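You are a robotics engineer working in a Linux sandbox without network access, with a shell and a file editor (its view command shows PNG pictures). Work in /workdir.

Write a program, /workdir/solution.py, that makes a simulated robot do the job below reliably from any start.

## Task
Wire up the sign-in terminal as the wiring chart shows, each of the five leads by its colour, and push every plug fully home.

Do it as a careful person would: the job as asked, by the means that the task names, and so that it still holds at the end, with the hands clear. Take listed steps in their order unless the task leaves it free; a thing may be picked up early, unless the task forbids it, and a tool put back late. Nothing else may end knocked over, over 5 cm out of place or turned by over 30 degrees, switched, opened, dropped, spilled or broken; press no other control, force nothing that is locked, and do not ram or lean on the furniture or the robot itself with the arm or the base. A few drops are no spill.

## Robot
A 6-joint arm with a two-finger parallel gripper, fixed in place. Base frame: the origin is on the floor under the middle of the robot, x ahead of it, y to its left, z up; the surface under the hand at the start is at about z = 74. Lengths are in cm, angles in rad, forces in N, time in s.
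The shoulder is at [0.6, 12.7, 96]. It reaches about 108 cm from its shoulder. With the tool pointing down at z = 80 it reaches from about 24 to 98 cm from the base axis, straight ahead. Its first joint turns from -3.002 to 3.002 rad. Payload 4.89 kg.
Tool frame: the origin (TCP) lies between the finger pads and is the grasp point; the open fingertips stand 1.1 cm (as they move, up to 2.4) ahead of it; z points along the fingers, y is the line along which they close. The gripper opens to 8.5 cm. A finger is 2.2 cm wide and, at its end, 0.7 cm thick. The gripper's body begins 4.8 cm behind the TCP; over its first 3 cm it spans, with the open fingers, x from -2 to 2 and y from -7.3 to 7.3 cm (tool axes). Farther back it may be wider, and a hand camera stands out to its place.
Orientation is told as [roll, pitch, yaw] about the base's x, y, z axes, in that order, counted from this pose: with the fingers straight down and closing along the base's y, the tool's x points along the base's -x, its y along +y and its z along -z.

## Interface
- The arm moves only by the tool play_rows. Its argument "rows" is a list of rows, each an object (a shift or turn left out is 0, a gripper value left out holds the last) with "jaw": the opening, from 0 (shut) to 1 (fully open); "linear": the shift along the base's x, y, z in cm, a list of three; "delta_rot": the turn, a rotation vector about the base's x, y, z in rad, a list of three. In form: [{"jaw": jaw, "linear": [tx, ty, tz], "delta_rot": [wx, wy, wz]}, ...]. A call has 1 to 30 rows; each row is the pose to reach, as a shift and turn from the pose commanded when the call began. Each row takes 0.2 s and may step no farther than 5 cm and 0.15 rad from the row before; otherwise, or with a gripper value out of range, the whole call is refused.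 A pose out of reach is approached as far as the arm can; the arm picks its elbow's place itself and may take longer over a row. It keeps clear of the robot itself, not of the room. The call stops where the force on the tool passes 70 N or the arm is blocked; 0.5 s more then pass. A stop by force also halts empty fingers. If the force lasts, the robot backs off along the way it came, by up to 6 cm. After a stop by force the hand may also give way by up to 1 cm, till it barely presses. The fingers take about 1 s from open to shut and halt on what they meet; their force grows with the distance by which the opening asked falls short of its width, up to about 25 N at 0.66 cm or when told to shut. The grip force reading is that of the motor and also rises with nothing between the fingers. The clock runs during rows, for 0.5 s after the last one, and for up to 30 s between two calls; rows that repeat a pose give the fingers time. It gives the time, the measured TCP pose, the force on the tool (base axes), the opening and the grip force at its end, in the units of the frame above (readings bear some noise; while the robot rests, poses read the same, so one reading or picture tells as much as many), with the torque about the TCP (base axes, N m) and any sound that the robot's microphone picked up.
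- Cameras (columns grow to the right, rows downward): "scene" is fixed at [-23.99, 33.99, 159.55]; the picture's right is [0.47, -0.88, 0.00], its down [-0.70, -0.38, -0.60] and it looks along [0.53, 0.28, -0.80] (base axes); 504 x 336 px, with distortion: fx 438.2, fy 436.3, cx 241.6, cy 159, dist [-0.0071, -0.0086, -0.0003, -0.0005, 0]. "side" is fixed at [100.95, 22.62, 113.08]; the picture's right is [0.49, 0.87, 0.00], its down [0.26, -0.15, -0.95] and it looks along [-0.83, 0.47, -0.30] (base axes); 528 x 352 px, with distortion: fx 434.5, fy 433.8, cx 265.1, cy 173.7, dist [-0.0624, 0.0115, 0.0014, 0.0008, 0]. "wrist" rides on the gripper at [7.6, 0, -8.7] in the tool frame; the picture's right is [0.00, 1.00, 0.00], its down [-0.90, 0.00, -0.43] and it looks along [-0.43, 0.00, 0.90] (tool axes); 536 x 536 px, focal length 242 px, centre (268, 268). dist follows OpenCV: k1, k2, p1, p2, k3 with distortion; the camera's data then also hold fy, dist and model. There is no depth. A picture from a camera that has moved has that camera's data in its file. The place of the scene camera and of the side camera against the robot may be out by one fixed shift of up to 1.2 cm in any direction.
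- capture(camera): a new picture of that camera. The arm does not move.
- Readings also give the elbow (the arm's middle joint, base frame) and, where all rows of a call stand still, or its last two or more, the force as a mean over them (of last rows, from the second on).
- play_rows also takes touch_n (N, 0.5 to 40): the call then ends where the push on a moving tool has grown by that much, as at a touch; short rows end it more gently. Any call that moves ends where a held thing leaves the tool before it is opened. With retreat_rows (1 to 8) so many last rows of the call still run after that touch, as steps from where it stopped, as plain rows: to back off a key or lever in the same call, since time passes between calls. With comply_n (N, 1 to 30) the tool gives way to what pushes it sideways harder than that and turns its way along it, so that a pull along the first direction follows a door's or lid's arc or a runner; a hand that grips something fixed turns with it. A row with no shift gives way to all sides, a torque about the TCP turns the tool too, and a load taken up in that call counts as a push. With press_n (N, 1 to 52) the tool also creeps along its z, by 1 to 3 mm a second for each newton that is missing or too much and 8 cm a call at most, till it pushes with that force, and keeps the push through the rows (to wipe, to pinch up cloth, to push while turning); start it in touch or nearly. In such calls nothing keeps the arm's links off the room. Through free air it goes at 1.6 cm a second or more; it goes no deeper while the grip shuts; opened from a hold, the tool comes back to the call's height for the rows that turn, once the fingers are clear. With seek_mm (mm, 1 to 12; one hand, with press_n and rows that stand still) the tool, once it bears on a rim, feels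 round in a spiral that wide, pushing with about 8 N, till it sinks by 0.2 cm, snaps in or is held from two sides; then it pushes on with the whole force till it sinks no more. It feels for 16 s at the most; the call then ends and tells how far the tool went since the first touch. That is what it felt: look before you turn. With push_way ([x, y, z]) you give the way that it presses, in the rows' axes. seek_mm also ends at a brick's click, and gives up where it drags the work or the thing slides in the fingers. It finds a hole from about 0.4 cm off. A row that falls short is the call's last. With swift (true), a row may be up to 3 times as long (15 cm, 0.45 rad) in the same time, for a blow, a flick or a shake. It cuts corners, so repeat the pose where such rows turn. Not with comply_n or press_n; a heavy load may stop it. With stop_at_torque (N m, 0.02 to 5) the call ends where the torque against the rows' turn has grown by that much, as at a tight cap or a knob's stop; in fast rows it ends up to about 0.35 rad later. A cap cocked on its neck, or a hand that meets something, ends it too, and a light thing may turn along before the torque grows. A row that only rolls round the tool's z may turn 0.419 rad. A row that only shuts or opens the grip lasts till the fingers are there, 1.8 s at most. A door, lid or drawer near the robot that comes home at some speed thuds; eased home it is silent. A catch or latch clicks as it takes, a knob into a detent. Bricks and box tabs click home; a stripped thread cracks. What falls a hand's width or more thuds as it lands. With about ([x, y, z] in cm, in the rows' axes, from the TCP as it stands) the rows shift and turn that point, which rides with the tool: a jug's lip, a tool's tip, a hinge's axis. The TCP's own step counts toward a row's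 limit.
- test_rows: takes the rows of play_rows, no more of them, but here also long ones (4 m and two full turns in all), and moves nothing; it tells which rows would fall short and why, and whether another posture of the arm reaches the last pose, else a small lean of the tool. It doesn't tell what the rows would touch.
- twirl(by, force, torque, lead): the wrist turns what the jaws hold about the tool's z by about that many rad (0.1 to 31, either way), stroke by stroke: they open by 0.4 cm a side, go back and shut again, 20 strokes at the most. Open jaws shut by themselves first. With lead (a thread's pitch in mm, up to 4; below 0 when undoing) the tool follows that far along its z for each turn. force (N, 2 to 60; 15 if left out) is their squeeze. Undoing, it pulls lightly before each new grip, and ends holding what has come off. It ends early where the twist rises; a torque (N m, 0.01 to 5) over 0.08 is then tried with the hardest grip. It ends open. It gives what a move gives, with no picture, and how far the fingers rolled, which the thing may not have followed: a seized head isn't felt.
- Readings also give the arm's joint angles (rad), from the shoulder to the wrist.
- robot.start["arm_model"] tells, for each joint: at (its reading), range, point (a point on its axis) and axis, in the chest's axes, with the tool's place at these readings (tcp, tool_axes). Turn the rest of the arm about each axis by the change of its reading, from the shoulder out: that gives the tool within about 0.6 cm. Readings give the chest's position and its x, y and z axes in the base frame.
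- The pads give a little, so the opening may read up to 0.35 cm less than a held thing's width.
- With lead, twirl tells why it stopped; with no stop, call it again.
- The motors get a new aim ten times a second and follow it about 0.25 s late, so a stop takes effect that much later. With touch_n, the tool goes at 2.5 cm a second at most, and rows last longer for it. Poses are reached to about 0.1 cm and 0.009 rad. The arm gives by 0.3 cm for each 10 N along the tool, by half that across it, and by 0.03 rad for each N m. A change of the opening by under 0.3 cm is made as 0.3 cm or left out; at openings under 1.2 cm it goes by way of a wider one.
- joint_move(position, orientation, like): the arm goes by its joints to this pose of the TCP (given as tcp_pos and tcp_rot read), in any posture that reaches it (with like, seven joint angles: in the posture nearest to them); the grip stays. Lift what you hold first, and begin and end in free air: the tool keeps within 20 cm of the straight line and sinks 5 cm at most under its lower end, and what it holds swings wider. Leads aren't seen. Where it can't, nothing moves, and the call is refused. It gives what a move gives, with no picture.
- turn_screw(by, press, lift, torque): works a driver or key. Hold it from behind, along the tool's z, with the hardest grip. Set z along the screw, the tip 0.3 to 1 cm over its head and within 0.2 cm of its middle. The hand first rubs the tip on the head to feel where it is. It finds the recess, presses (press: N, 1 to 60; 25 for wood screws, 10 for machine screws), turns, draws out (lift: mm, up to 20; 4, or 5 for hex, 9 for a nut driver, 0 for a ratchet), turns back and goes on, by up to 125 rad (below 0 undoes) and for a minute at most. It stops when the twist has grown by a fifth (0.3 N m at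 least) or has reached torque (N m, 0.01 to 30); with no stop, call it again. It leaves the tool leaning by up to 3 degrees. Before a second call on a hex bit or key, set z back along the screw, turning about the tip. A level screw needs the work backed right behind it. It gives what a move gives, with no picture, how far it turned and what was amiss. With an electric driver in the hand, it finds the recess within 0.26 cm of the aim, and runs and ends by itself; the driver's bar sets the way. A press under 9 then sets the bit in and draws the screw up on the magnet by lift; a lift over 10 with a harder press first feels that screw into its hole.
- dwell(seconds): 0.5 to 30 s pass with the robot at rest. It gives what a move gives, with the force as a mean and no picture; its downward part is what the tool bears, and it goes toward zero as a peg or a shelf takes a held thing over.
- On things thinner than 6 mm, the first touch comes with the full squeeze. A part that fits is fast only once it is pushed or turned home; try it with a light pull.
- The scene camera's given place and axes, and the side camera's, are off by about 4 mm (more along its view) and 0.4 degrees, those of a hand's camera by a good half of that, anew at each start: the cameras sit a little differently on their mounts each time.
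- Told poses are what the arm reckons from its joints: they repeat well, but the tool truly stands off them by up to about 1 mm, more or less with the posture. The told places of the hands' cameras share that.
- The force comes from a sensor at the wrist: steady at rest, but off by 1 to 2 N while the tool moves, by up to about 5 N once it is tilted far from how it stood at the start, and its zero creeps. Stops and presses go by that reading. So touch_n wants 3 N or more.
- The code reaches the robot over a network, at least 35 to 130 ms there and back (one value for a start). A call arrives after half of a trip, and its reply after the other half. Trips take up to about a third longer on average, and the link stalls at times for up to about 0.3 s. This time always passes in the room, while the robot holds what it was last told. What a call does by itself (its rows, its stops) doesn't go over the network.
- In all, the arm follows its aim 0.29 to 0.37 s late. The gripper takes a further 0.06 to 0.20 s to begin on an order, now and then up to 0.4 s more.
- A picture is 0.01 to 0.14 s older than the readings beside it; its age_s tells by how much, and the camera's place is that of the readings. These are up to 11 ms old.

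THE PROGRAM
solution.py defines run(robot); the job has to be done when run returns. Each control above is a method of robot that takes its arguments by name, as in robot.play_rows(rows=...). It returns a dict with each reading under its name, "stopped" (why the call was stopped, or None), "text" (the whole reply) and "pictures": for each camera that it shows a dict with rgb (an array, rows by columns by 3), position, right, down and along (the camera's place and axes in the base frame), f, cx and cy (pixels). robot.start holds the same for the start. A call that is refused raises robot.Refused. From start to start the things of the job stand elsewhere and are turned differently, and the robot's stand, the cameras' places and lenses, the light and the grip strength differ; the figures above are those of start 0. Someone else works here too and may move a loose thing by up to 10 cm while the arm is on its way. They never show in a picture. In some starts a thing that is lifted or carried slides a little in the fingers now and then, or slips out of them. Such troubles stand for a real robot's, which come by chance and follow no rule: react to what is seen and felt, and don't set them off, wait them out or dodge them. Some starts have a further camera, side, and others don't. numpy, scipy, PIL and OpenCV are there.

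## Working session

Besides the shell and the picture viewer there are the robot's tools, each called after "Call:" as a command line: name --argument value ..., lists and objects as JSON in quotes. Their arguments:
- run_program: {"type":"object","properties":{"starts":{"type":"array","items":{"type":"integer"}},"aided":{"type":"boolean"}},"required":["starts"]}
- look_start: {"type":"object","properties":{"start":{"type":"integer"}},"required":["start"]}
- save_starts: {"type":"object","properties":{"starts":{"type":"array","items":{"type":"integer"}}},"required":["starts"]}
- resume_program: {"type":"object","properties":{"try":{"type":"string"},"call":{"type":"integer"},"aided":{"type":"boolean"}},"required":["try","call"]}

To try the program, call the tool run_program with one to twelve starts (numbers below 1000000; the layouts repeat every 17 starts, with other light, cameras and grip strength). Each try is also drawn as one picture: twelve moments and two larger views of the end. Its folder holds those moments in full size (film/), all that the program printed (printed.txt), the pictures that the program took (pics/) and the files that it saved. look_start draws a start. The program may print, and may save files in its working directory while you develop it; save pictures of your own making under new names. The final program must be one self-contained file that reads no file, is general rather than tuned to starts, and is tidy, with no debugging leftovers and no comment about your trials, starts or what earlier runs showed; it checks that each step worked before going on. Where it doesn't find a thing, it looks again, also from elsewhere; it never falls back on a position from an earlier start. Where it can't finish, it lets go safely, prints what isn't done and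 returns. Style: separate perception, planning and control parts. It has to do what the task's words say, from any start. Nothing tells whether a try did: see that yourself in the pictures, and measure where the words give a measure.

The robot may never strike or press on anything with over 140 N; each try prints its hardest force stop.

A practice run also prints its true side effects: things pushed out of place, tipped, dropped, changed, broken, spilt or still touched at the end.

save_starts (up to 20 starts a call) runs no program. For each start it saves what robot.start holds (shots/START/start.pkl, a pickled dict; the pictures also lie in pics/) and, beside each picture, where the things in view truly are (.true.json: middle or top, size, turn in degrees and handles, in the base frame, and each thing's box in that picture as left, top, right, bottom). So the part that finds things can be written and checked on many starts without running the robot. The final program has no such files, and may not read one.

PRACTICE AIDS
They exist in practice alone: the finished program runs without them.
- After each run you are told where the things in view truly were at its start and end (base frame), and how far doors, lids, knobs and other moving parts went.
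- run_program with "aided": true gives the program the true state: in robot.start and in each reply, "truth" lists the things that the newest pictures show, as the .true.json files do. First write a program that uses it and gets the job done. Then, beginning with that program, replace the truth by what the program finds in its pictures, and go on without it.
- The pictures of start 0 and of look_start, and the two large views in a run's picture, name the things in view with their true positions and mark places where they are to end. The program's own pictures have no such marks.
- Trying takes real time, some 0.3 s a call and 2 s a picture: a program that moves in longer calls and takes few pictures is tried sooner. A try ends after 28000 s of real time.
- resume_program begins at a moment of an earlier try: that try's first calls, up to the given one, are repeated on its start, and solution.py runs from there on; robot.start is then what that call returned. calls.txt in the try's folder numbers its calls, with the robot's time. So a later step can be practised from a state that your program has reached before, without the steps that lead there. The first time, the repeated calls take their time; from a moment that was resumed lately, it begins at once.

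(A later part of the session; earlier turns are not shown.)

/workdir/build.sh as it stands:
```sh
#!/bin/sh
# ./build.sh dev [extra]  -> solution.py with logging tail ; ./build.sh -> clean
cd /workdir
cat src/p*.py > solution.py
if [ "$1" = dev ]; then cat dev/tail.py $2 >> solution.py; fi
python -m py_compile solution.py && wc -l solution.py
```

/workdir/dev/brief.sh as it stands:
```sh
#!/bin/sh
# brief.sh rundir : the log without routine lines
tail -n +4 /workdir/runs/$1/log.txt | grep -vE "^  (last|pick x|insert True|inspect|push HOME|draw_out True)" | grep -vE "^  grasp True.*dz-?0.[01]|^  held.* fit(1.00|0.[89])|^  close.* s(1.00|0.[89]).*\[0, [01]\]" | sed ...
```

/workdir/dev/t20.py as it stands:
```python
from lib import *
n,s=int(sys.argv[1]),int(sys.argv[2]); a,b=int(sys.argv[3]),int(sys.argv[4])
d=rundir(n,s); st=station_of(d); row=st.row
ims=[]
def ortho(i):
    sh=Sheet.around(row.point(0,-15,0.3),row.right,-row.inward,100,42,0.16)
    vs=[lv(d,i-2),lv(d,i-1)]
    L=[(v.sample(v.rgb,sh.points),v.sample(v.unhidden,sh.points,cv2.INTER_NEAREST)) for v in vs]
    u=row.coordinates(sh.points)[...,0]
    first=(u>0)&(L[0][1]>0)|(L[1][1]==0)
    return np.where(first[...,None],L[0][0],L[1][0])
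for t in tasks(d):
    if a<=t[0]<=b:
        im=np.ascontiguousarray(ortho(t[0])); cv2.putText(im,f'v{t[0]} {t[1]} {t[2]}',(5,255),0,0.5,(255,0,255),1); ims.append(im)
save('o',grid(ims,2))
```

Call:
resume_program --try "026_start116" --call 734

```text
start 116: the program ran to its end; ended at 2201 s after 425 calls; force stops 0; side effects: none; picture: runs/031_start116/film.png
truly, at the start (base frame, cm): blue lead middle [33.7, 58.6, 74.2]; blue plug middle [55.7, 56.1, 74.6], turned -95.0 degrees; blue plug middle [11.7, 61.3, 74.6], turned 83.0 degrees; red lead middle [57.4, 49.9, 74.3]; red plug middle [36.0, 44.5, 74.6], turned 102.0 degrees; red plug middle [79.1, 52.4, 74.6], turned -90.0 degrees; green lead middle [47.9, 62.1, 74.2]; green plug middle [70.3, 61.1, 74.6], turned -93.0 degrees; green plug middle [25.6, 63.1, 74.6], turned 87.0 degrees; yellow lead middle [57.0, 48.0, 74.2]; yellow plug middle [34.8, 49.4, 74.6], turned 95.0 degrees; yellow plug middle [79.2, 45.5, 74.6], turned -95.0 degrees; black lead middle [46.8, 54.6, 74.2]; black plug middle [69.0, 54.0, 74.6], turned -92.0 degrees; black plug middle [24.6, 55.5, 74.6], turned 88.0 degrees; blue tray middle [89.0, -3.0, 75.7], turned -90.0 degrees
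truly, at the end (base frame, cm): blue lead middle [26.3, 55.2, 75.3]; blue plug middle [36.4, 65.5, 77.0], turned 0.0 degrees; blue plug middle [14.5, 65.5, 77.0], turned 0.0 degrees; red lead middle [35.4, 54.5, 75.4]; red plug middle [26.5, 65.5, 77.0], turned 0.0 degrees; red plug middle [41.2, 65.5, 77.0], turned 0.0 degrees; green lead middle [51.7, 55.9, 75.3]; green plug middle [64.3, 65.8, 77.0], turned 0.0 degrees; green plug middle [46.0, 65.8, 77.0], turned 0.0 degrees; yellow lead middle [61.3, 54.9, 75.3]; yellow plug middle [50.8, 65.8, 77.0], turned 0.0 degrees; yellow plug middle [72.8, 65.7, 77.0], turned -1.0 degrees; black lead middle [67.3, 57.2, 77.1]; black plug middle [81.3, 65.6, 77.0], turned 1.0 degrees; black plug middle [55.6, 65.6, 77.0], turned 0.0 degrees; wiring chart middle [51.2, 89.1, 88.7], turned 0.0 degrees
```

```bash
cd /workdir/dev && ./brief.sh 030_start116 170 | head -30; echo; ./brief.sh 031_start116 170 | head -70; python t20.py 31 116 45 200
```

```text
TASK t1314 v2 POWER PACK MOVE None seen 1 of 1 sb0
 t1332 heard: pop
 held t1357 v5 x-0.11 z2.75 lean31.5 s0.00 fit0.50 rise 6 y-0.00 w 1.4
 reseat True POWER False POWER PACK True
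TASK t1393 v7 POWER MOVE None seen 1 of 1 sb0
 t1412 heard: pop
 reseat True POWER PACK False POWER True
TASK t1473 v12 POWER PACK connect black [ 27.1 -16. 0.6] h51 r0 s1.00 seen 1 of 1 sb0
 held t1499 v18 x-0.16 z2.61 lean31.2 s1.00 fit0.57 rise 6 y0.01 w 1.4
END

TASK t1482 v4 POWER PACK DRAW None seen 0 of 1 sb0
 drawplan 25 end [15.7 -2.6 0. ] None
TASK t1504 v11 POWER PACK DRAW None seen 0 of 1 sb1
 drawplan 22 end [15.7 -2.6 0. ] None
TASK t1525 v18 POWER PACK DRAW None seen 0 of 1 sb2
 drawplan 16 end [-4.7 -2.6 0. ] None
TASK t1546 v25 POWER PACK DRAW None seen 0 of 1 sb3
 drawplan 17 end [15.7 -2.6 0. ] None
TASK t1561 v30 POWER PACK DRAW black [10.4 -2.3 1. ] h-160 r1 s0.71 seen 1 of 1 sb4
 drawplan 14 end [10.4 -2.3 1. ] None
TASK t1577 v35 POWER PACK DRAW black [11.9 -1.3 0.9] h32 r4 s0.70 seen 1 of 1 sb5
 drawplan 23 end [11.9 -1.3 0.9] None
TASK t1592 v40 POWER PACK MOVE None seen 1 of 1 sb6
 t1608 heard: pop
 held t1634 v43 x-0.15 z2.64 lean31.5 s0.00 fit0.57 rise 5 y0.00 w 1.4
 reseat True POWER False POWER PACK True
TASK t1670 v45 POWER MOVE None seen 1 of 1 sb0
 t1688 heard: pop
 reseat True POWER PACK False POWER True
TASK t1749 v50 POWER PACK DRAW black [12.4 -9.3 0.6] h-93 r1 s0.95 seen 1 of 1 sb0
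 drawplan 28 end [12.4 -9.3 0.6] [ 18.7, -10.9, 2.5], 3.32, [ 3.1, -26.4, 2.5], 2.12
 move short t1780 v53 [48.96 40.59 77.92] 2.12 at [52.27 44.09 78. ] 2.36  8: TOUCH [] [0.0, 3.0, -0.7]
 put_back None
TASK t1798 v55 POWER PACK DRAW black [14. -9.3 0.8] h-133 r-0 s0.67 seen 1 of 1 sb1
 drawplan 41 end [14. -9.3 0.8] [ 14.1, -16. , 2.5], 3.14, [ 6.1, -29.8, 2.5], 2.67
 grasp False lean0.00 roll-0.00 dz0.30 w 1.64 0.0
TASK t1828 v60 POWER PACK DRAW black [13.9 -9.4 0.6] h-129 r2 s0.63 seen 1 of 1 sb2
 drawplan 56 end [13.9 -9.4 0.6] [ 16.8, -16.3, 2.5], 3.14, [ 5.5, -27.7, 2.5], 2.16
 grasp False lean0.00 roll-0.00 dz0.37 w 1.64 0.0
TASK t1857 v65 POWER PACK DRAW black [14.1 -9.5 1.3] h-139 r-8 s0.80 seen 1 of 1 sb3
 drawplan 54 end [14.1 -9.5 1.3] [ 14.6, -16.1, 2.5], 3.14, [ 0.8, -24.1, 2.5], 2.16
 grasp False lean0.00 roll-0.00 dz0.31 w 1.64 0.0
TASK t1886 v70 POWER PACK DRAW black [14. -9.2 0.6] h-135 r-2 s0.67 seen 1 of 1 sb4
 drawplan 28 end [14. -9.2 0.6] [19.7, -7.2, 3.8], 2.97, [ 19.7, -29.2, 3.8], 1.77
TASK t1929 v75 POWER PACK MOVE None seen 1 of 1 sb5
 t1946 heard: pop
 held t1971 v78 x-0.15 z2.68 lean31.5 s0.00 fit0.50 rise 4 y0.00 w 1.4
 reseat True POWER False POWER PACK True
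TASK t2007 v80 POWER MOVE None seen 1 of 1 sb0
 t2025 heard: pop
 reseat True POWER PACK False POWER True
TASK t2086 v85 POWER PACK DRAW black [ 19.8 -19.7 0.6] h32 r-2 s1.00 seen 1 of 1 sb0
 drawplan 26 end [ 19.8 -19.7 0.6] [ 25.3, -18.7, 2.5], 2.62, [ 32. , -20.5, 2.5], 2.31
TASK t2121 v90 POWER PACK connect black [ 27.6 -17.6 0.6] h136 r0 s1.00 seen 1 of 1 sb1
 held t2147 v96 x-0.22 z2.65 lean31.6 s1.00 fit0.57 rise 7 y-0.03 w 1.4
END
```

View /workdir/runs/031_start116/film.png

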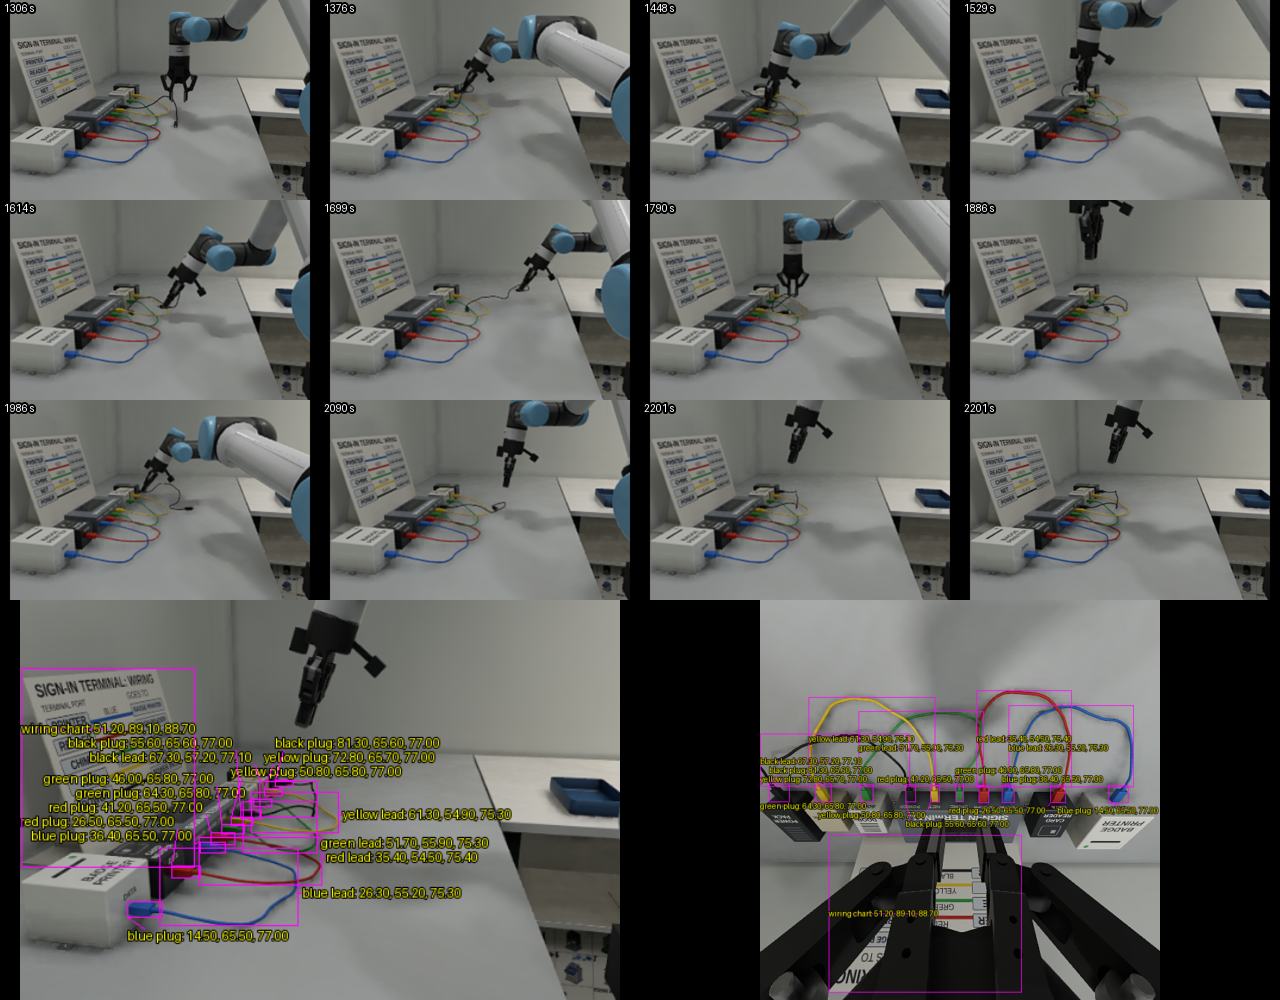

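```bash
cd /workdir/dev && python t20.py 30 116 0 200; cp ../v/o.png ../v/a.png; python t20.py 31 116 40 95; python - <<'E'
import cv2,numpy as np
a=cv2.imread('/workdir/v/a.png'); b=cv2.imread('/workdir/v/o.png')
im=np.vstack([a,b]); cv2.imwrite('/workdir/v/o.png',cv2.resize(im,None,fx=.75,fy=.75,interpolation=cv2.INTER_AREA))
E
```

```text
(no output)
```

View /workdir/v/o.png

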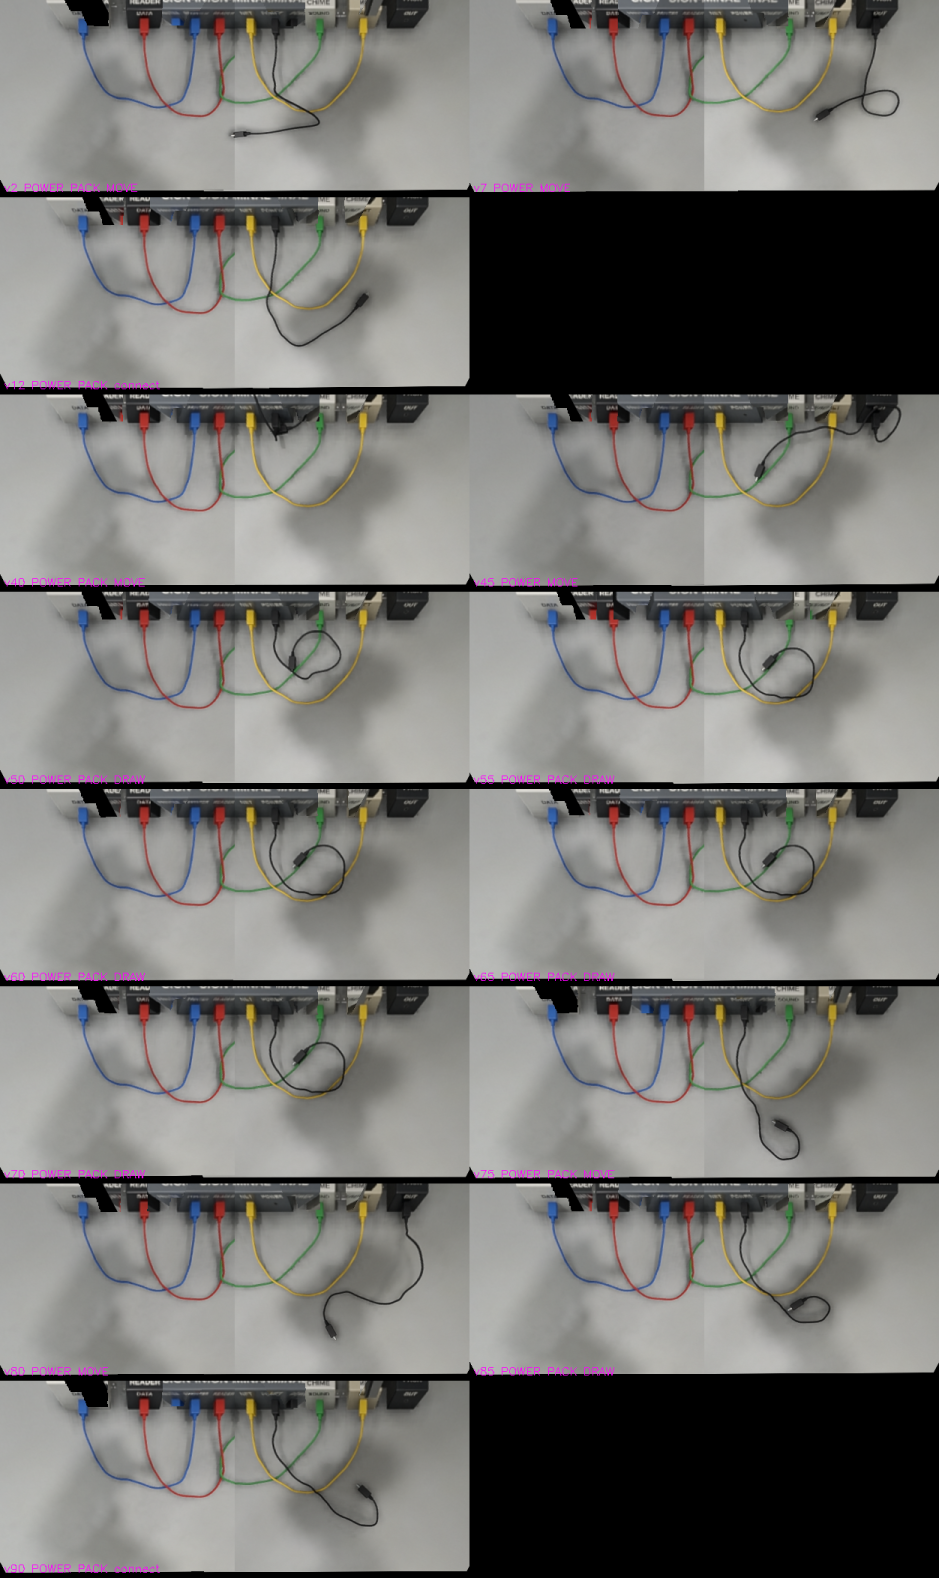

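```bash
cd /workdir && ./build.sh dev && awk 'length>120' src/*.py
```

```text
1899 solution.py
```

Call:
run_program --starts '[120,121,123,127,128,129,130,131,132,133,134,135]'

```text
start 120: the program ran to its end; ended at 1202 s after 692 calls; force stops 0; side effects: none; picture: runs/032_start120/film.png
truly, at the start (base frame, cm): blue lead middle [21.5, 50.4, 74.2]; blue plug middle [42.7, 55.3, 74.6], turned -87.0 degrees; blue plug middle [0.5, 43.9, 74.6], turned 103.0 degrees; red lead middle [29.2, 44.7, 74.2]; red plug middle [7.1, 44.0, 74.6], turned 92.0 degrees; red plug middle [51.4, 45.5, 74.6], turned -88.0 degrees; green lead middle [37.2, 60.4, 74.2]; green plug middle [59.3, 56.7, 74.6], turned -99.0 degrees; green plug middle [15.1, 64.1, 74.6], turned 80.0 degrees; yellow lead middle [35.9, 49.1, 74.3]; yellow plug middle [14.2, 51.4, 74.7], turned 72.0 degrees; yellow plug middle [58.1, 50.6, 74.6], turned -87.0 degrees; black lead middle [17.3, 60.0, 74.2]; black plug middle [39.4, 59.0, 74.6], turned -93.0 degrees; black plug middle [-4.9, 61.0, 74.6], turned 87.0 degrees
truly, at the end (base frame, cm): blue lead middle [10.0, 54.9, 75.3]; blue plug middle [21.4, 65.5, 77.0], turned 0.0 degrees; blue plug middle [-0.5, 65.5, 77.0], turned 0.0 degrees; red lead middle [18.2, 54.2, 75.4]; red plug middle [11.5, 65.5, 77.0], turned 0.0 degrees; red plug middle [26.2, 65.5, 77.0], turned 0.0 degrees; green lead middle [38.6, 54.8, 75.3]; green plug middle [49.3, 65.8, 77.0], turned 0.0 degrees; green plug middle [31.0, 65.8, 77.0], turned 0.0 degrees; yellow lead middle [46.4, 54.9, 75.4]; yellow plug middle [35.8, 65.7, 77.0], turned 0.0 degrees; yellow plug middle [57.8, 65.7, 76.9], turned 0.0 degrees; black lead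 middle [54.1, 56.2, 75.3]; black plug middle [66.3, 65.5, 77.0], turned 0.0 degrees; black plug middle [40.6, 65.6, 77.0], turned 0.0 degrees; wiring chart middle [23.5, 88.5, 88.7], turned 1.0 degrees

start 121: the program ran to its end; ended at 928 s after 578 calls; force stops 0; side effects: none; picture: runs/032_start121/film.png
truly, at the start (base frame, cm): blue lead middle [32.2, 47.1, 74.3]; blue plug middle [53.7, 51.1, 74.8], turned -88.0 degrees; blue plug middle [10.8, 42.8, 74.6], turned 91.0 degrees; red lead middle [29.1, 46.0, 74.2]; red plug middle [6.9, 46.9, 74.6], turned 89.0 degrees; red plug middle [51.2, 45.5, 74.6], turned -90.0 degrees; green lead middle [42.3, 62.1, 74.3]; green plug middle [64.7, 61.2, 74.6], turned -91.0 degrees; green plug middle [19.9, 63.2, 74.6], turned 88.0 degrees; yellow lead middle [40.0, 51.5, 74.2]; yellow plug middle [17.6, 51.3, 74.6], turned 91.0 degrees; yellow plug middle [62.3, 51.8, 74.6], turned -86.0 degrees; black lead middle [29.7, 61.0, 74.2]; black plug middle [51.6, 63.2, 74.6], turned -85.0 degrees; black plug middle [7.7, 59.0, 74.6], turned 92.0 degrees
truly, at the end (base frame, cm): blue lead middle [15.0, 54.9, 75.3]; blue plug middle [26.4, 65.5, 77.0], turned 0.0 degrees; blue plug middle [4.5, 65.5, 77.0], turned 0.0 degrees; red lead middle [23.1, 54.2, 75.4]; red plug middle [16.5, 65.5, 77.0], turned 0.0 degrees; red plug middle [31.2, 65.5, 77.0], turned 0.0 degrees; green lead middle [47.4, 55.3, 75.2]; green plug middle [54.3, 65.8, 77.0], turned 0.0 degrees; green plug middle [36.0, 65.8, 77.0], turned 0.0 degrees; yellow lead middle [51.3, 54.9, 75.4]; yellow plug middle [40.8, 65.7, 77.0], turned 0.0 degrees; yellow plug middle [62.8, 65.7, 77.0], turned 0.0 degrees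; black lead middle [60.9, 57.3, 75.5]; black plug middle [71.3, 65.5, 77.0], turned 0.0 degrees; black plug middle [45.6, 65.6, 77.0], turned 0.0 degrees; wiring chart middle [38.7, 88.5, 88.7], turned -1.0 degrees

start 123: the program ran to its end; ended at 1518 s after 888 calls; force stops 0; side effects: none; picture: runs/032_start123/film.png
truly, at the start (base frame, cm): blue lead middle [23.9, 59.3, 74.2]; blue plug middle [46.1, 59.2, 74.6], turned -91.0 degrees; blue plug middle [1.8, 59.6, 74.6], turned 90.0 degrees; red lead middle [46.5, 49.5, 74.3]; red plug middle [24.6, 48.3, 74.6], turned 86.0 degrees; red plug middle [68.4, 51.8, 74.6], turned -86.0 degrees; green lead middle [28.0, 63.9, 74.3]; green plug middle [48.7, 70.9, 74.6], turned -72.0 degrees; green plug middle [7.2, 64.8, 74.6], turned 68.0 degrees; yellow lead middle [43.6, 49.4, 74.2]; yellow plug middle [21.9, 54.4, 74.6], turned 85.0 degrees; yellow plug middle [65.3, 44.6, 74.6], turned -94.0 degrees; black lead middle [48.2, 66.6, 74.2]; black plug middle [70.3, 66.7, 74.6], turned -92.0 degrees; black plug middle [26.2, 68.2, 74.6], turned 84.0 degrees
truly, at the end (base frame, cm): blue lead middle [20.8, 60.2, 75.2]; blue plug middle [31.5, 70.5, 77.0], turned 1.0 degrees; blue plug middle [9.5, 70.5, 77.0], turned 0.0 degrees; red lead middle [29.5, 59.2, 75.4]; red plug middle [21.5, 70.5, 77.0], turned 0.0 degrees; red plug middle [36.2, 70.5, 77.0], turned 0.0 degrees; green lead middle [48.6, 60.1, 75.3]; green plug middle [59.3, 70.8, 77.0], turned 0.0 degrees; green plug middle [41.0, 70.8, 77.0], turned 0.0 degrees; yellow lead middle [56.2, 59.9, 75.4]; yellow plug middle [45.8, 70.8, 77.0], turned 0.0 degrees; yellow plug middle [67.8, 70.8, 77.0], turned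 0.0 degrees; black lead middle [63.3, 60.7, 75.4]; black plug middle [76.3, 70.6, 77.0], turned 0.0 degrees; black plug middle [50.6, 70.6, 77.0], turned 0.0 degrees; wiring chart middle [40.8, 94.7, 88.7], turned -1.0 degrees

start 127: the program ran to its end; ended at 1191 s after 698 calls; force stops 0; side effects: none; picture: runs/032_start127/film.png
truly, at the start (base frame, cm): blue lead middle [22.2, 55.1, 74.2]; blue plug middle [44.3, 54.1, 74.6], turned -92.0 degrees; blue plug middle [0.1, 56.1, 74.6], turned 87.0 degrees; red lead middle [34.5, 49.0, 74.3]; red plug middle [12.9, 48.2, 74.6], turned 111.0 degrees; red plug middle [56.3, 45.9, 74.6], turned -90.0 degrees; green lead middle [20.4, 60.1, 74.2]; green plug middle [42.8, 60.4, 74.6], turned -89.0 degrees; green plug middle [-2.0, 59.8, 74.6], turned 91.0 degrees; yellow lead middle [27.2, 45.5, 74.2]; yellow plug middle [5.2, 42.0, 74.6], turned 99.0 degrees; yellow plug middle [49.2, 48.8, 74.6], turned -87.0 degrees; black lead middle [31.3, 63.1, 74.2]; black plug middle [53.4, 61.9, 74.6], turned -93.0 degrees; black plug middle [9.1, 64.2, 74.6], turned 87.0 degrees
truly, at the end (base frame, cm): blue lead middle [10.6, 54.9, 75.3]; blue plug middle [21.4, 65.5, 77.0], turned 0.0 degrees; blue plug middle [-0.5, 65.5, 77.0], turned 0.0 degrees; red lead middle [18.1, 54.2, 75.4]; red plug middle [11.5, 65.5, 77.0], turned 0.0 degrees; red plug middle [26.2, 65.5, 77.0], turned 0.0 degrees; green lead middle [38.8, 54.7, 75.3]; green plug middle [49.3, 65.8, 77.0], turned 0.0 degrees; green plug middle [31.0, 65.8, 77.0], turned 0.0 degrees; yellow lead middle [46.6, 54.9, 75.5]; yellow plug middle [35.8, 65.7, 77.0], turned 0.0 degrees; yellow plug middle [57.8, 65.7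, 77.0], turned 0.0 degrees; black lead middle [52.8, 55.6, 75.4]; black plug middle [66.3, 65.5, 77.0], turned -1.0 degrees; black plug middle [40.6, 65.6, 77.0], turned 0.0 degrees; wiring chart middle [38.7, 89.8, 88.7], turned 1.0 degrees

start 128: the program ran to its end; ended at 1293 s after 772 calls; force stops 0; side effects: none; picture: runs/032_start128/film.png
truly, at the start (base frame, cm): blue lead middle [31.5, 58.3, 74.2]; blue plug middle [53.4, 55.0, 74.6], turned -99.0 degrees; blue plug middle [9.6, 61.6, 74.6], turned 81.0 degrees; red lead middle [36.3, 47.3, 74.2]; red plug middle [14.3, 49.9, 74.6], turned 83.0 degrees; red plug middle [58.3, 44.7, 74.6], turned -97.0 degrees; green lead middle [39.9, 61.0, 74.5]; green plug middle [61.8, 64.2, 74.6], turned -87.0 degrees; green plug middle [18.1, 60.9, 74.8], turned 76.0 degrees; yellow lead middle [56.9, 49.1, 74.2]; yellow plug middle [34.6, 50.1, 74.6], turned 87.0 degrees; yellow plug middle [79.3, 48.0, 74.6], turned -93.0 degrees; black lead middle [47.3, 59.9, 74.2]; black plug middle [69.1, 56.5, 74.6], turned -99.0 degrees; black plug middle [25.7, 64.6, 74.6], turned 76.0 degrees
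truly, at the end (base frame, cm): blue lead middle [25.4, 55.4, 75.2]; blue plug middle [36.4, 65.6, 77.0], turned 0.0 degrees; blue plug middle [14.5, 65.5, 77.0], turned 0.0 degrees; red lead middle [33.4, 54.2, 75.3]; red plug middle [26.5, 65.6, 77.0], turned 0.0 degrees; red plug middle [41.2, 65.6, 77.0], turned 0.0 degrees; green lead middle [53.8, 54.9, 75.2]; green plug middle [64.3, 65.8, 77.0], turned 0.0 degrees; green plug middle [46.0, 65.8, 77.0], turned 0.0 degrees; yellow lead middle [61.3, 55.0, 75.4]; yellow plug middle [50.8, 65.8, 77.0], turned 0.0 degrees; yellow plug middle [72.8, 65.8, 77.0], turned 0.0 degrees; black lead middle [68.3, 56.1, 75.3]; black plug middle [81.3, 65.6, 77.0], turned 0.0 degrees; black plug middle [55.6, 65.6, 77.0], turned 0.0 degrees; wiring chart middle [50.3, 87.4, 88.7], turned 2.0 degrees

start 129: the program ran to its end; ended at 962 s after 622 calls; force stops 0; side effects: none; picture: runs/032_start129/film.png
truly, at the start (base frame, cm): blue lead middle [31.0, 66.2, 74.2]; blue plug middle [53.0, 63.9, 74.6], turned -95.0 degrees; blue plug middle [9.1, 69.4, 74.6], turned 74.0 degrees; red lead middle [35.2, 51.2, 74.2]; red plug middle [13.7, 45.6, 74.6], turned 105.0 degrees; red plug middle [56.6, 56.8, 74.6], turned -75.0 degrees; green lead middle [32.8, 72.0, 74.2]; green plug middle [55.2, 71.0, 74.6], turned -93.0 degrees; green plug middle [10.4, 73.0, 74.6], turned 87.0 degrees; yellow lead middle [46.0, 61.2, 74.2]; yellow plug middle [23.7, 60.0, 74.6], turned 94.0 degrees; yellow plug middle [68.4, 62.7, 74.6], turned -85.0 degrees; black lead middle [41.4, 68.3, 74.2]; black plug middle [63.5, 67.8, 74.6], turned -91.0 degrees; black plug middle [19.2, 68.8, 74.6], turned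 89.0 degrees
truly, at the end (base frame, cm): blue lead middle [15.1, 64.9, 75.3]; blue plug middle [26.4, 75.5, 77.1], turned 0.0 degrees; blue plug middle [4.5, 75.5, 77.0], turned 0.0 degrees; red lead middle [23.2, 64.2, 75.4]; red plug middle [16.5, 75.5, 77.0], turned 0.0 degrees; red plug middle [31.2, 75.5, 77.0], turned 0.0 degrees; green lead middle [43.5, 64.8, 75.5]; green plug middle [54.3, 75.8, 77.0], turned 0.0 degrees; green plug middle [36.0, 75.8, 77.0], turned 0.0 degrees; yellow lead middle [51.2, 65.0, 75.3]; yellow plug middle [40.8, 75.7, 77.0], turned 0.0 degrees; yellow plug middle [62.9, 75.7, 77.0], turned 0.0 degrees; black lead middle [57.3, 66.2, 75.3]; black plug middle [71.3, 75.5, 77.0], turned -1.0 degrees; black plug middle [45.6, 75.6, 77.0], turned 0.0 degrees; wiring chart middle [30.4, 98.2, 88.7], turned 5.0 degrees

start 130: the program ran to its end; ended at 1184 s after 713 calls; force stops 0; side effects: none; picture: runs/032_start130/film.png
truly, at the start (base frame, cm): blue lead middle [32.0, 51.0, 74.2]; blue plug middle [54.1, 52.6, 74.6], turned -86.0 degrees; blue plug middle [10.0, 49.3, 74.6], turned 94.0 degrees; red lead middle [39.6, 46.3, 74.2]; red plug middle [18.4, 45.4, 74.6], turned 116.0 degrees; red plug middle [61.1, 43.9, 74.6], turned -78.0 degrees; green lead middle [26.1, 60.6, 74.2]; green plug middle [48.5, 62.3, 74.6], turned -87.0 degrees; green plug middle [3.8, 58.8, 74.6], turned 95.0 degrees; yellow lead middle [40.1, 43.7, 74.3]; yellow plug middle [18.1, 40.5, 74.6], turned 100.0 degrees; yellow plug middle [61.7, 49.3, 74.6], turned -71.0 degrees; black lead middle [40.0, 63.3, 74.2]; black plug middle [62.1, 62.0, 74.6], turned -94.0 degrees; black plug middle [17.9,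 64.4, 74.6], turned 87.0 degrees; blue tray middle [79.0, -3.0, 75.7], turned -90.0 degrees
truly, at the end (base frame, cm): blue lead middle [15.4, 54.9, 75.3]; blue plug middle [26.4, 65.5, 77.0], turned 0.0 degrees; blue plug middle [4.5, 65.5, 77.0], turned 0.0 degrees; red lead middle [24.9, 54.3, 75.4]; red plug middle [16.5, 65.5, 77.0], turned 0.0 degrees; red plug middle [31.2, 65.5, 77.0], turned 0.0 degrees; green lead middle [44.7, 55.6, 75.1]; green plug middle [54.3, 65.8, 77.0], turned 0.0 degrees; green plug middle [36.0, 65.8, 77.0], turned 0.0 degrees; yellow lead middle [51.3, 55.0, 75.3]; yellow plug middle [40.8, 65.7, 77.0], turned 0.0 degrees; yellow plug middle [62.8, 65.8, 77.0], turned 0.0 degrees; black lead middle [59.4, 56.3, 75.3]; black plug middle [71.3, 65.6, 77.0], turned 0.0 degrees; black plug middle [45.6, 65.6, 77.0], turned 0.0 degrees; wiring chart middle [33.5, 88.2, 88.7], turned -1.0 degrees

start 131: the program ran to its end; ended at 1107 s after 648 calls; force stops 0; side effects: none; picture: runs/032_start131/film.png
truly, at the start (base frame, cm): blue lead middle [25.8, 60.0, 74.4]; blue plug middle [47.7, 63.5, 74.6], turned -81.0 degrees; blue plug middle [4.0, 56.7, 74.6], turned 99.0 degrees; red lead middle [37.4, 51.0, 74.2]; red plug middle [15.2, 52.3, 74.6], turned 87.0 degrees; red plug middle [59.5, 49.6, 74.6], turned -93.0 degrees; green lead middle [31.7, 72.2, 74.2]; green plug middle [54.0, 70.3, 74.6], turned -93.0 degrees; green plug middle [9.3, 73.3, 74.6], turned 88.0 degrees; yellow lead middle [44.0, 64.8, 74.3]; yellow plug middle [22.4, 58.9, 74.8], turned 107.0 degrees; yellow plug middle [65.7, 70.1, 74.6], turned -76.0 degrees; black lead middle [31.8, 71.5, 74.3]; black plug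 middle [53.3, 74.5, 74.6], turned -94.0 degrees; black plug middle [10.2, 68.1, 74.6], turned 92.0 degrees
truly, at the end (base frame, cm): blue lead middle [10.5, 64.9, 75.3]; blue plug middle [21.4, 75.6, 77.0], turned 0.0 degrees; blue plug middle [-0.5, 75.5, 77.0], turned 0.0 degrees; red lead middle [18.1, 64.2, 75.4]; red plug middle [11.5, 75.6, 77.0], turned 0.0 degrees; red plug middle [26.2, 75.5, 77.0], turned 0.0 degrees; green lead middle [39.0, 64.7, 75.5]; green plug middle [49.3, 75.8, 77.0], turned 0.0 degrees; green plug middle [31.0, 75.8, 77.0], turned 0.0 degrees; yellow lead middle [46.0, 65.1, 75.4]; yellow plug middle [35.8, 75.8, 77.0], turned 0.0 degrees; yellow plug middle [57.8, 75.7, 77.0], turned 0.0 degrees; black lead middle [52.0, 66.3, 75.3]; black plug middle [66.3, 75.6, 77.0], turned 0.0 degrees; black plug middle [40.6, 75.6, 77.0], turned 0.0 degrees; wiring chart middle [25.5, 97.2, 88.7], turned 1.0 degrees

start 132: the program ran to its end; ended at 1281 s after 777 calls; force stops 0; side effects: none; picture: runs/032_start132/film.png
truly, at the start (base frame, cm): blue lead middle [26.7, 55.0, 74.3]; blue plug middle [48.7, 52.9, 74.6], turned -93.0 degrees; blue plug middle [4.7, 57.9, 74.6], turned 84.0 degrees; red lead middle [36.4, 54.8, 74.2]; red plug middle [15.1, 50.0, 74.6], turned 96.0 degrees; red plug middle [57.6, 59.5, 74.6], turned -89.0 degrees; green lead middle [42.8, 62.3, 74.2]; green plug middle [65.1, 60.8, 74.6], turned -94.0 degrees; green plug middle [20.4, 63.7, 74.6], turned 86.0 degrees; yellow lead middle [47.3, 50.3, 74.2]; yellow plug middle [24.9, 49.6, 74.6], turned 92.0 degrees; yellow plug middle [69.6, 51.0, 74.6], turned -88.0 degrees; black lead middle [41.4, 59.2,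 74.5]; black plug middle [62.1, 52.2, 74.6], turned -106.0 degrees; black plug middle [20.5, 58.4, 74.6], turned 120.0 degrees
truly, at the end (base frame, cm): blue lead middle [15.3, 55.1, 75.3]; blue plug middle [26.4, 65.6, 77.0], turned 0.0 degrees; blue plug middle [4.5, 65.5, 77.0], turned 0.0 degrees; red lead middle [23.1, 54.3, 75.4]; red plug middle [16.5, 65.6, 77.0], turned 0.0 degrees; red plug middle [31.2, 65.6, 77.0], turned 0.0 degrees; green lead middle [45.6, 54.9, 75.5]; green plug middle [54.3, 65.8, 77.0], turned 0.0 degrees; green plug middle [36.0, 65.8, 77.0], turned 0.0 degrees; yellow lead middle [51.5, 54.9, 75.7]; yellow plug middle [40.8, 65.8, 77.0], turned 0.0 degrees; yellow plug middle [62.8, 65.8, 77.0], turned 0.0 degrees; black lead middle [59.0, 56.0, 75.4]; black plug middle [71.3, 65.6, 77.0], turned 0.0 degrees; black plug middle [45.6, 65.6, 77.0], turned 0.0 degrees; wiring chart middle [34.3, 87.8, 88.7], turned 6.0 degrees

start 133: the program ran to its end; ended at 89 s after 109 calls; force stops 0; side effects: none; picture: runs/032_start133/film.png
truly, at the start (base frame, cm): blue lead middle [33.7, 58.5, 74.2]; blue plug middle [55.8, 56.1, 74.6], turned -95.0 degrees; blue plug middle [11.8, 61.3, 74.6], turned 83.0 degrees; red lead middle [57.4, 49.9, 74.3]; red plug middle [36.0, 44.5, 74.6], turned 102.0 degrees; red plug middle [79.1, 52.4, 74.6], turned -90.0 degrees; green lead middle [48.0, 62.1, 74.2]; green plug middle [70.3, 61.1, 74.6], turned -93.0 degrees; green plug middle [25.6, 63.1, 74.6], turned 87.0 degrees; yellow lead middle [57.0, 48.0, 74.2]; yellow plug middle [34.8, 49.3, 74.6], turned 95.0 degrees; yellow plug middle [79.3, 45.5, 74.6], turned -95.0 degrees; black lead middle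 [46.8, 54.6, 74.2]; black plug middle [69.0, 53.9, 74.6], turned -93.0 degrees; black plug middle [24.6, 55.5, 74.6], turned 88.0 degrees
truly, at the end (base frame, cm): blue lead middle [33.7, 58.5, 74.2]; blue plug middle [55.8, 56.1, 74.6], turned -95.0 degrees; blue plug middle [11.8, 61.3, 74.6], turned 83.0 degrees; red lead middle [57.4, 49.9, 74.3]; red plug middle [36.0, 44.5, 74.6], turned 102.0 degrees; red plug middle [79.1, 52.4, 74.6], turned -90.0 degrees; green lead middle [48.0, 62.1, 74.2]; green plug middle [70.3, 61.1, 74.6], turned -93.0 degrees; green plug middle [25.6, 63.1, 74.6], turned 87.0 degrees; yellow lead middle [57.0, 48.0, 74.2]; yellow plug middle [34.8, 49.3, 74.6], turned 95.0 degrees; yellow plug middle [79.3, 45.5, 74.6], turned -95.0 degrees; black lead middle [46.8, 54.6, 74.2]; black plug middle [69.0, 53.9, 74.6], turned -93.0 degrees; black plug middle [24.6, 55.5, 74.6], turned 88.0 degrees; wiring chart middle [51.3, 89.1, 88.7], turned 0.0 degrees
Not done: the chart could not be read. Ports without their plug: all.

start 134: the program ran to its end; ended at 1146 s after 696 calls; force stops 0; side effects: none; picture: runs/032_start134/film.png
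truly, at the start (base frame, cm): blue lead middle [26.7, 52.1, 74.2]; blue plug middle [48.5, 55.7, 74.6], turned -81.0 degrees; blue plug middle [4.8, 48.5, 74.6], turned 99.0 degrees; red lead middle [50.5, 58.7, 74.4]; red plug middle [28.4, 60.2, 74.6], turned 93.0 degrees; red plug middle [72.6, 57.3, 74.6], turned -92.0 degrees; green lead middle [39.5, 61.3, 74.2]; green plug middle [61.9, 60.8, 74.6], turned -91.0 degrees; green plug middle [17.1, 61.4, 74.6], turned 93.0 degrees; yellow lead middle [54.3, 50.1, 74.2]; yellow plug middle [31.9, 51.4, 74.6], turned 87.0 degrees; yellow plug middle [76.6, 48.8, 74.6], turned -93.0 degrees; black lead middle [31.7, 59.0, 74.3]; black plug middle [53.6, 59.3, 74.6], turned -97.0 degrees; black plug middle [9.7, 57.6, 74.6], turned 92.0 degrees
truly, at the end (base frame, cm): blue lead middle [20.5, 54.9, 75.4]; blue plug middle [31.4, 65.5, 77.0], turned 0.0 degrees; blue plug middle [9.5, 65.5, 77.0], turned 0.0 degrees; red lead middle [29.4, 54.4, 75.3]; red plug middle [21.5, 65.5, 77.0], turned 0.0 degrees; red plug middle [36.2, 65.5, 77.0], turned 0.0 degrees; green lead middle [49.4, 54.7, 75.2]; green plug middle [59.3, 65.8, 77.0], turned 0.0 degrees; green plug middle [41.0, 65.8, 77.0], turned 0.0 degrees; yellow lead middle [56.4, 54.9, 75.4]; yellow plug middle [45.8, 65.7, 77.0], turned 0.0 degrees; yellow plug middle [67.8, 65.7, 77.0], turned 0.0 degrees; black lead middle [65.1, 56.5, 75.4]; black plug middle [76.3, 65.5, 77.0], turned 0.0 degrees; black plug middle [50.6, 65.6, 77.0], turned 0.0 degrees; wiring chart middle [45.7, 88.2, 88.7], turned 4.0 degrees

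start 135: the program ran to its end; ended at 1096 s after 667 calls; force stops 0; side effects: none; picture: runs/032_start135/film.png
truly, at the start (base frame, cm): blue lead middle [41.9, 64.8, 74.2]; blue plug middle [63.7, 68.4, 74.6], turned -80.0 degrees; blue plug middle [20.1, 61.3, 74.6], turned 97.0 degrees; red lead middle [40.4, 51.4, 74.2]; red plug middle [18.5, 54.9, 74.6], turned 81.0 degrees; red plug middle [62.2, 48.0, 74.6], turned -99.0 degrees; green lead middle [27.6, 73.8, 74.2]; green plug middle [49.9, 71.8, 74.6], turned -95.0 degrees; green plug middle [5.3, 75.9, 74.6], turned 85.0 degrees; yellow lead middle [50.0, 62.4, 74.2]; yellow plug middle [28.1, 58.4, 74.6], turned 101.0 degrees; yellow plug middle [72.0, 66.5, 74.6], turned -79.0 degrees; black lead middle [37.3, 63.8, 74.4]; black plug middle [59.0, 62.8, 74.6], turned -72.0 degrees; black plug middle [15.5, 66.0, 74.6], turned 99.0 degrees
truly, at the end (base frame, cm): blue lead middle [16.0, 65.0, 75.3]; blue plug middle [26.5, 75.5, 77.0], turned 0.0 degrees; blue plug middle [4.5, 75.5, 77.0], turned 0.0 degrees; red lead middle [23.2, 64.2, 75.4]; red plug middle [16.5, 75.5, 77.0], turned 0.0 degrees; red plug middle [31.2, 75.5, 77.0], turned 0.0 degrees; green lead middle [44.1, 64.7, 75.3]; green plug middle [54.3, 75.8, 77.0], turned 0.0 degrees; green plug middle [36.0, 75.8, 77.0], turned 0.0 degrees; yellow lead middle [51.4, 65.0, 75.5]; yellow plug middle [40.9, 75.7, 77.0], turned 0.0 degrees; yellow plug middle [62.9, 75.7, 77.0], turned 0.0 degrees; black lead middle [58.4, 65.8, 75.4]; black plug middle [71.3, 75.5, 77.0], turned 0.0 degrees; black plug middle [45.6, 75.6, 77.0], turned 0.0 degrees; wiring chart middle [32.3, 98.4, 88.7], turned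 4.0 degrees
```

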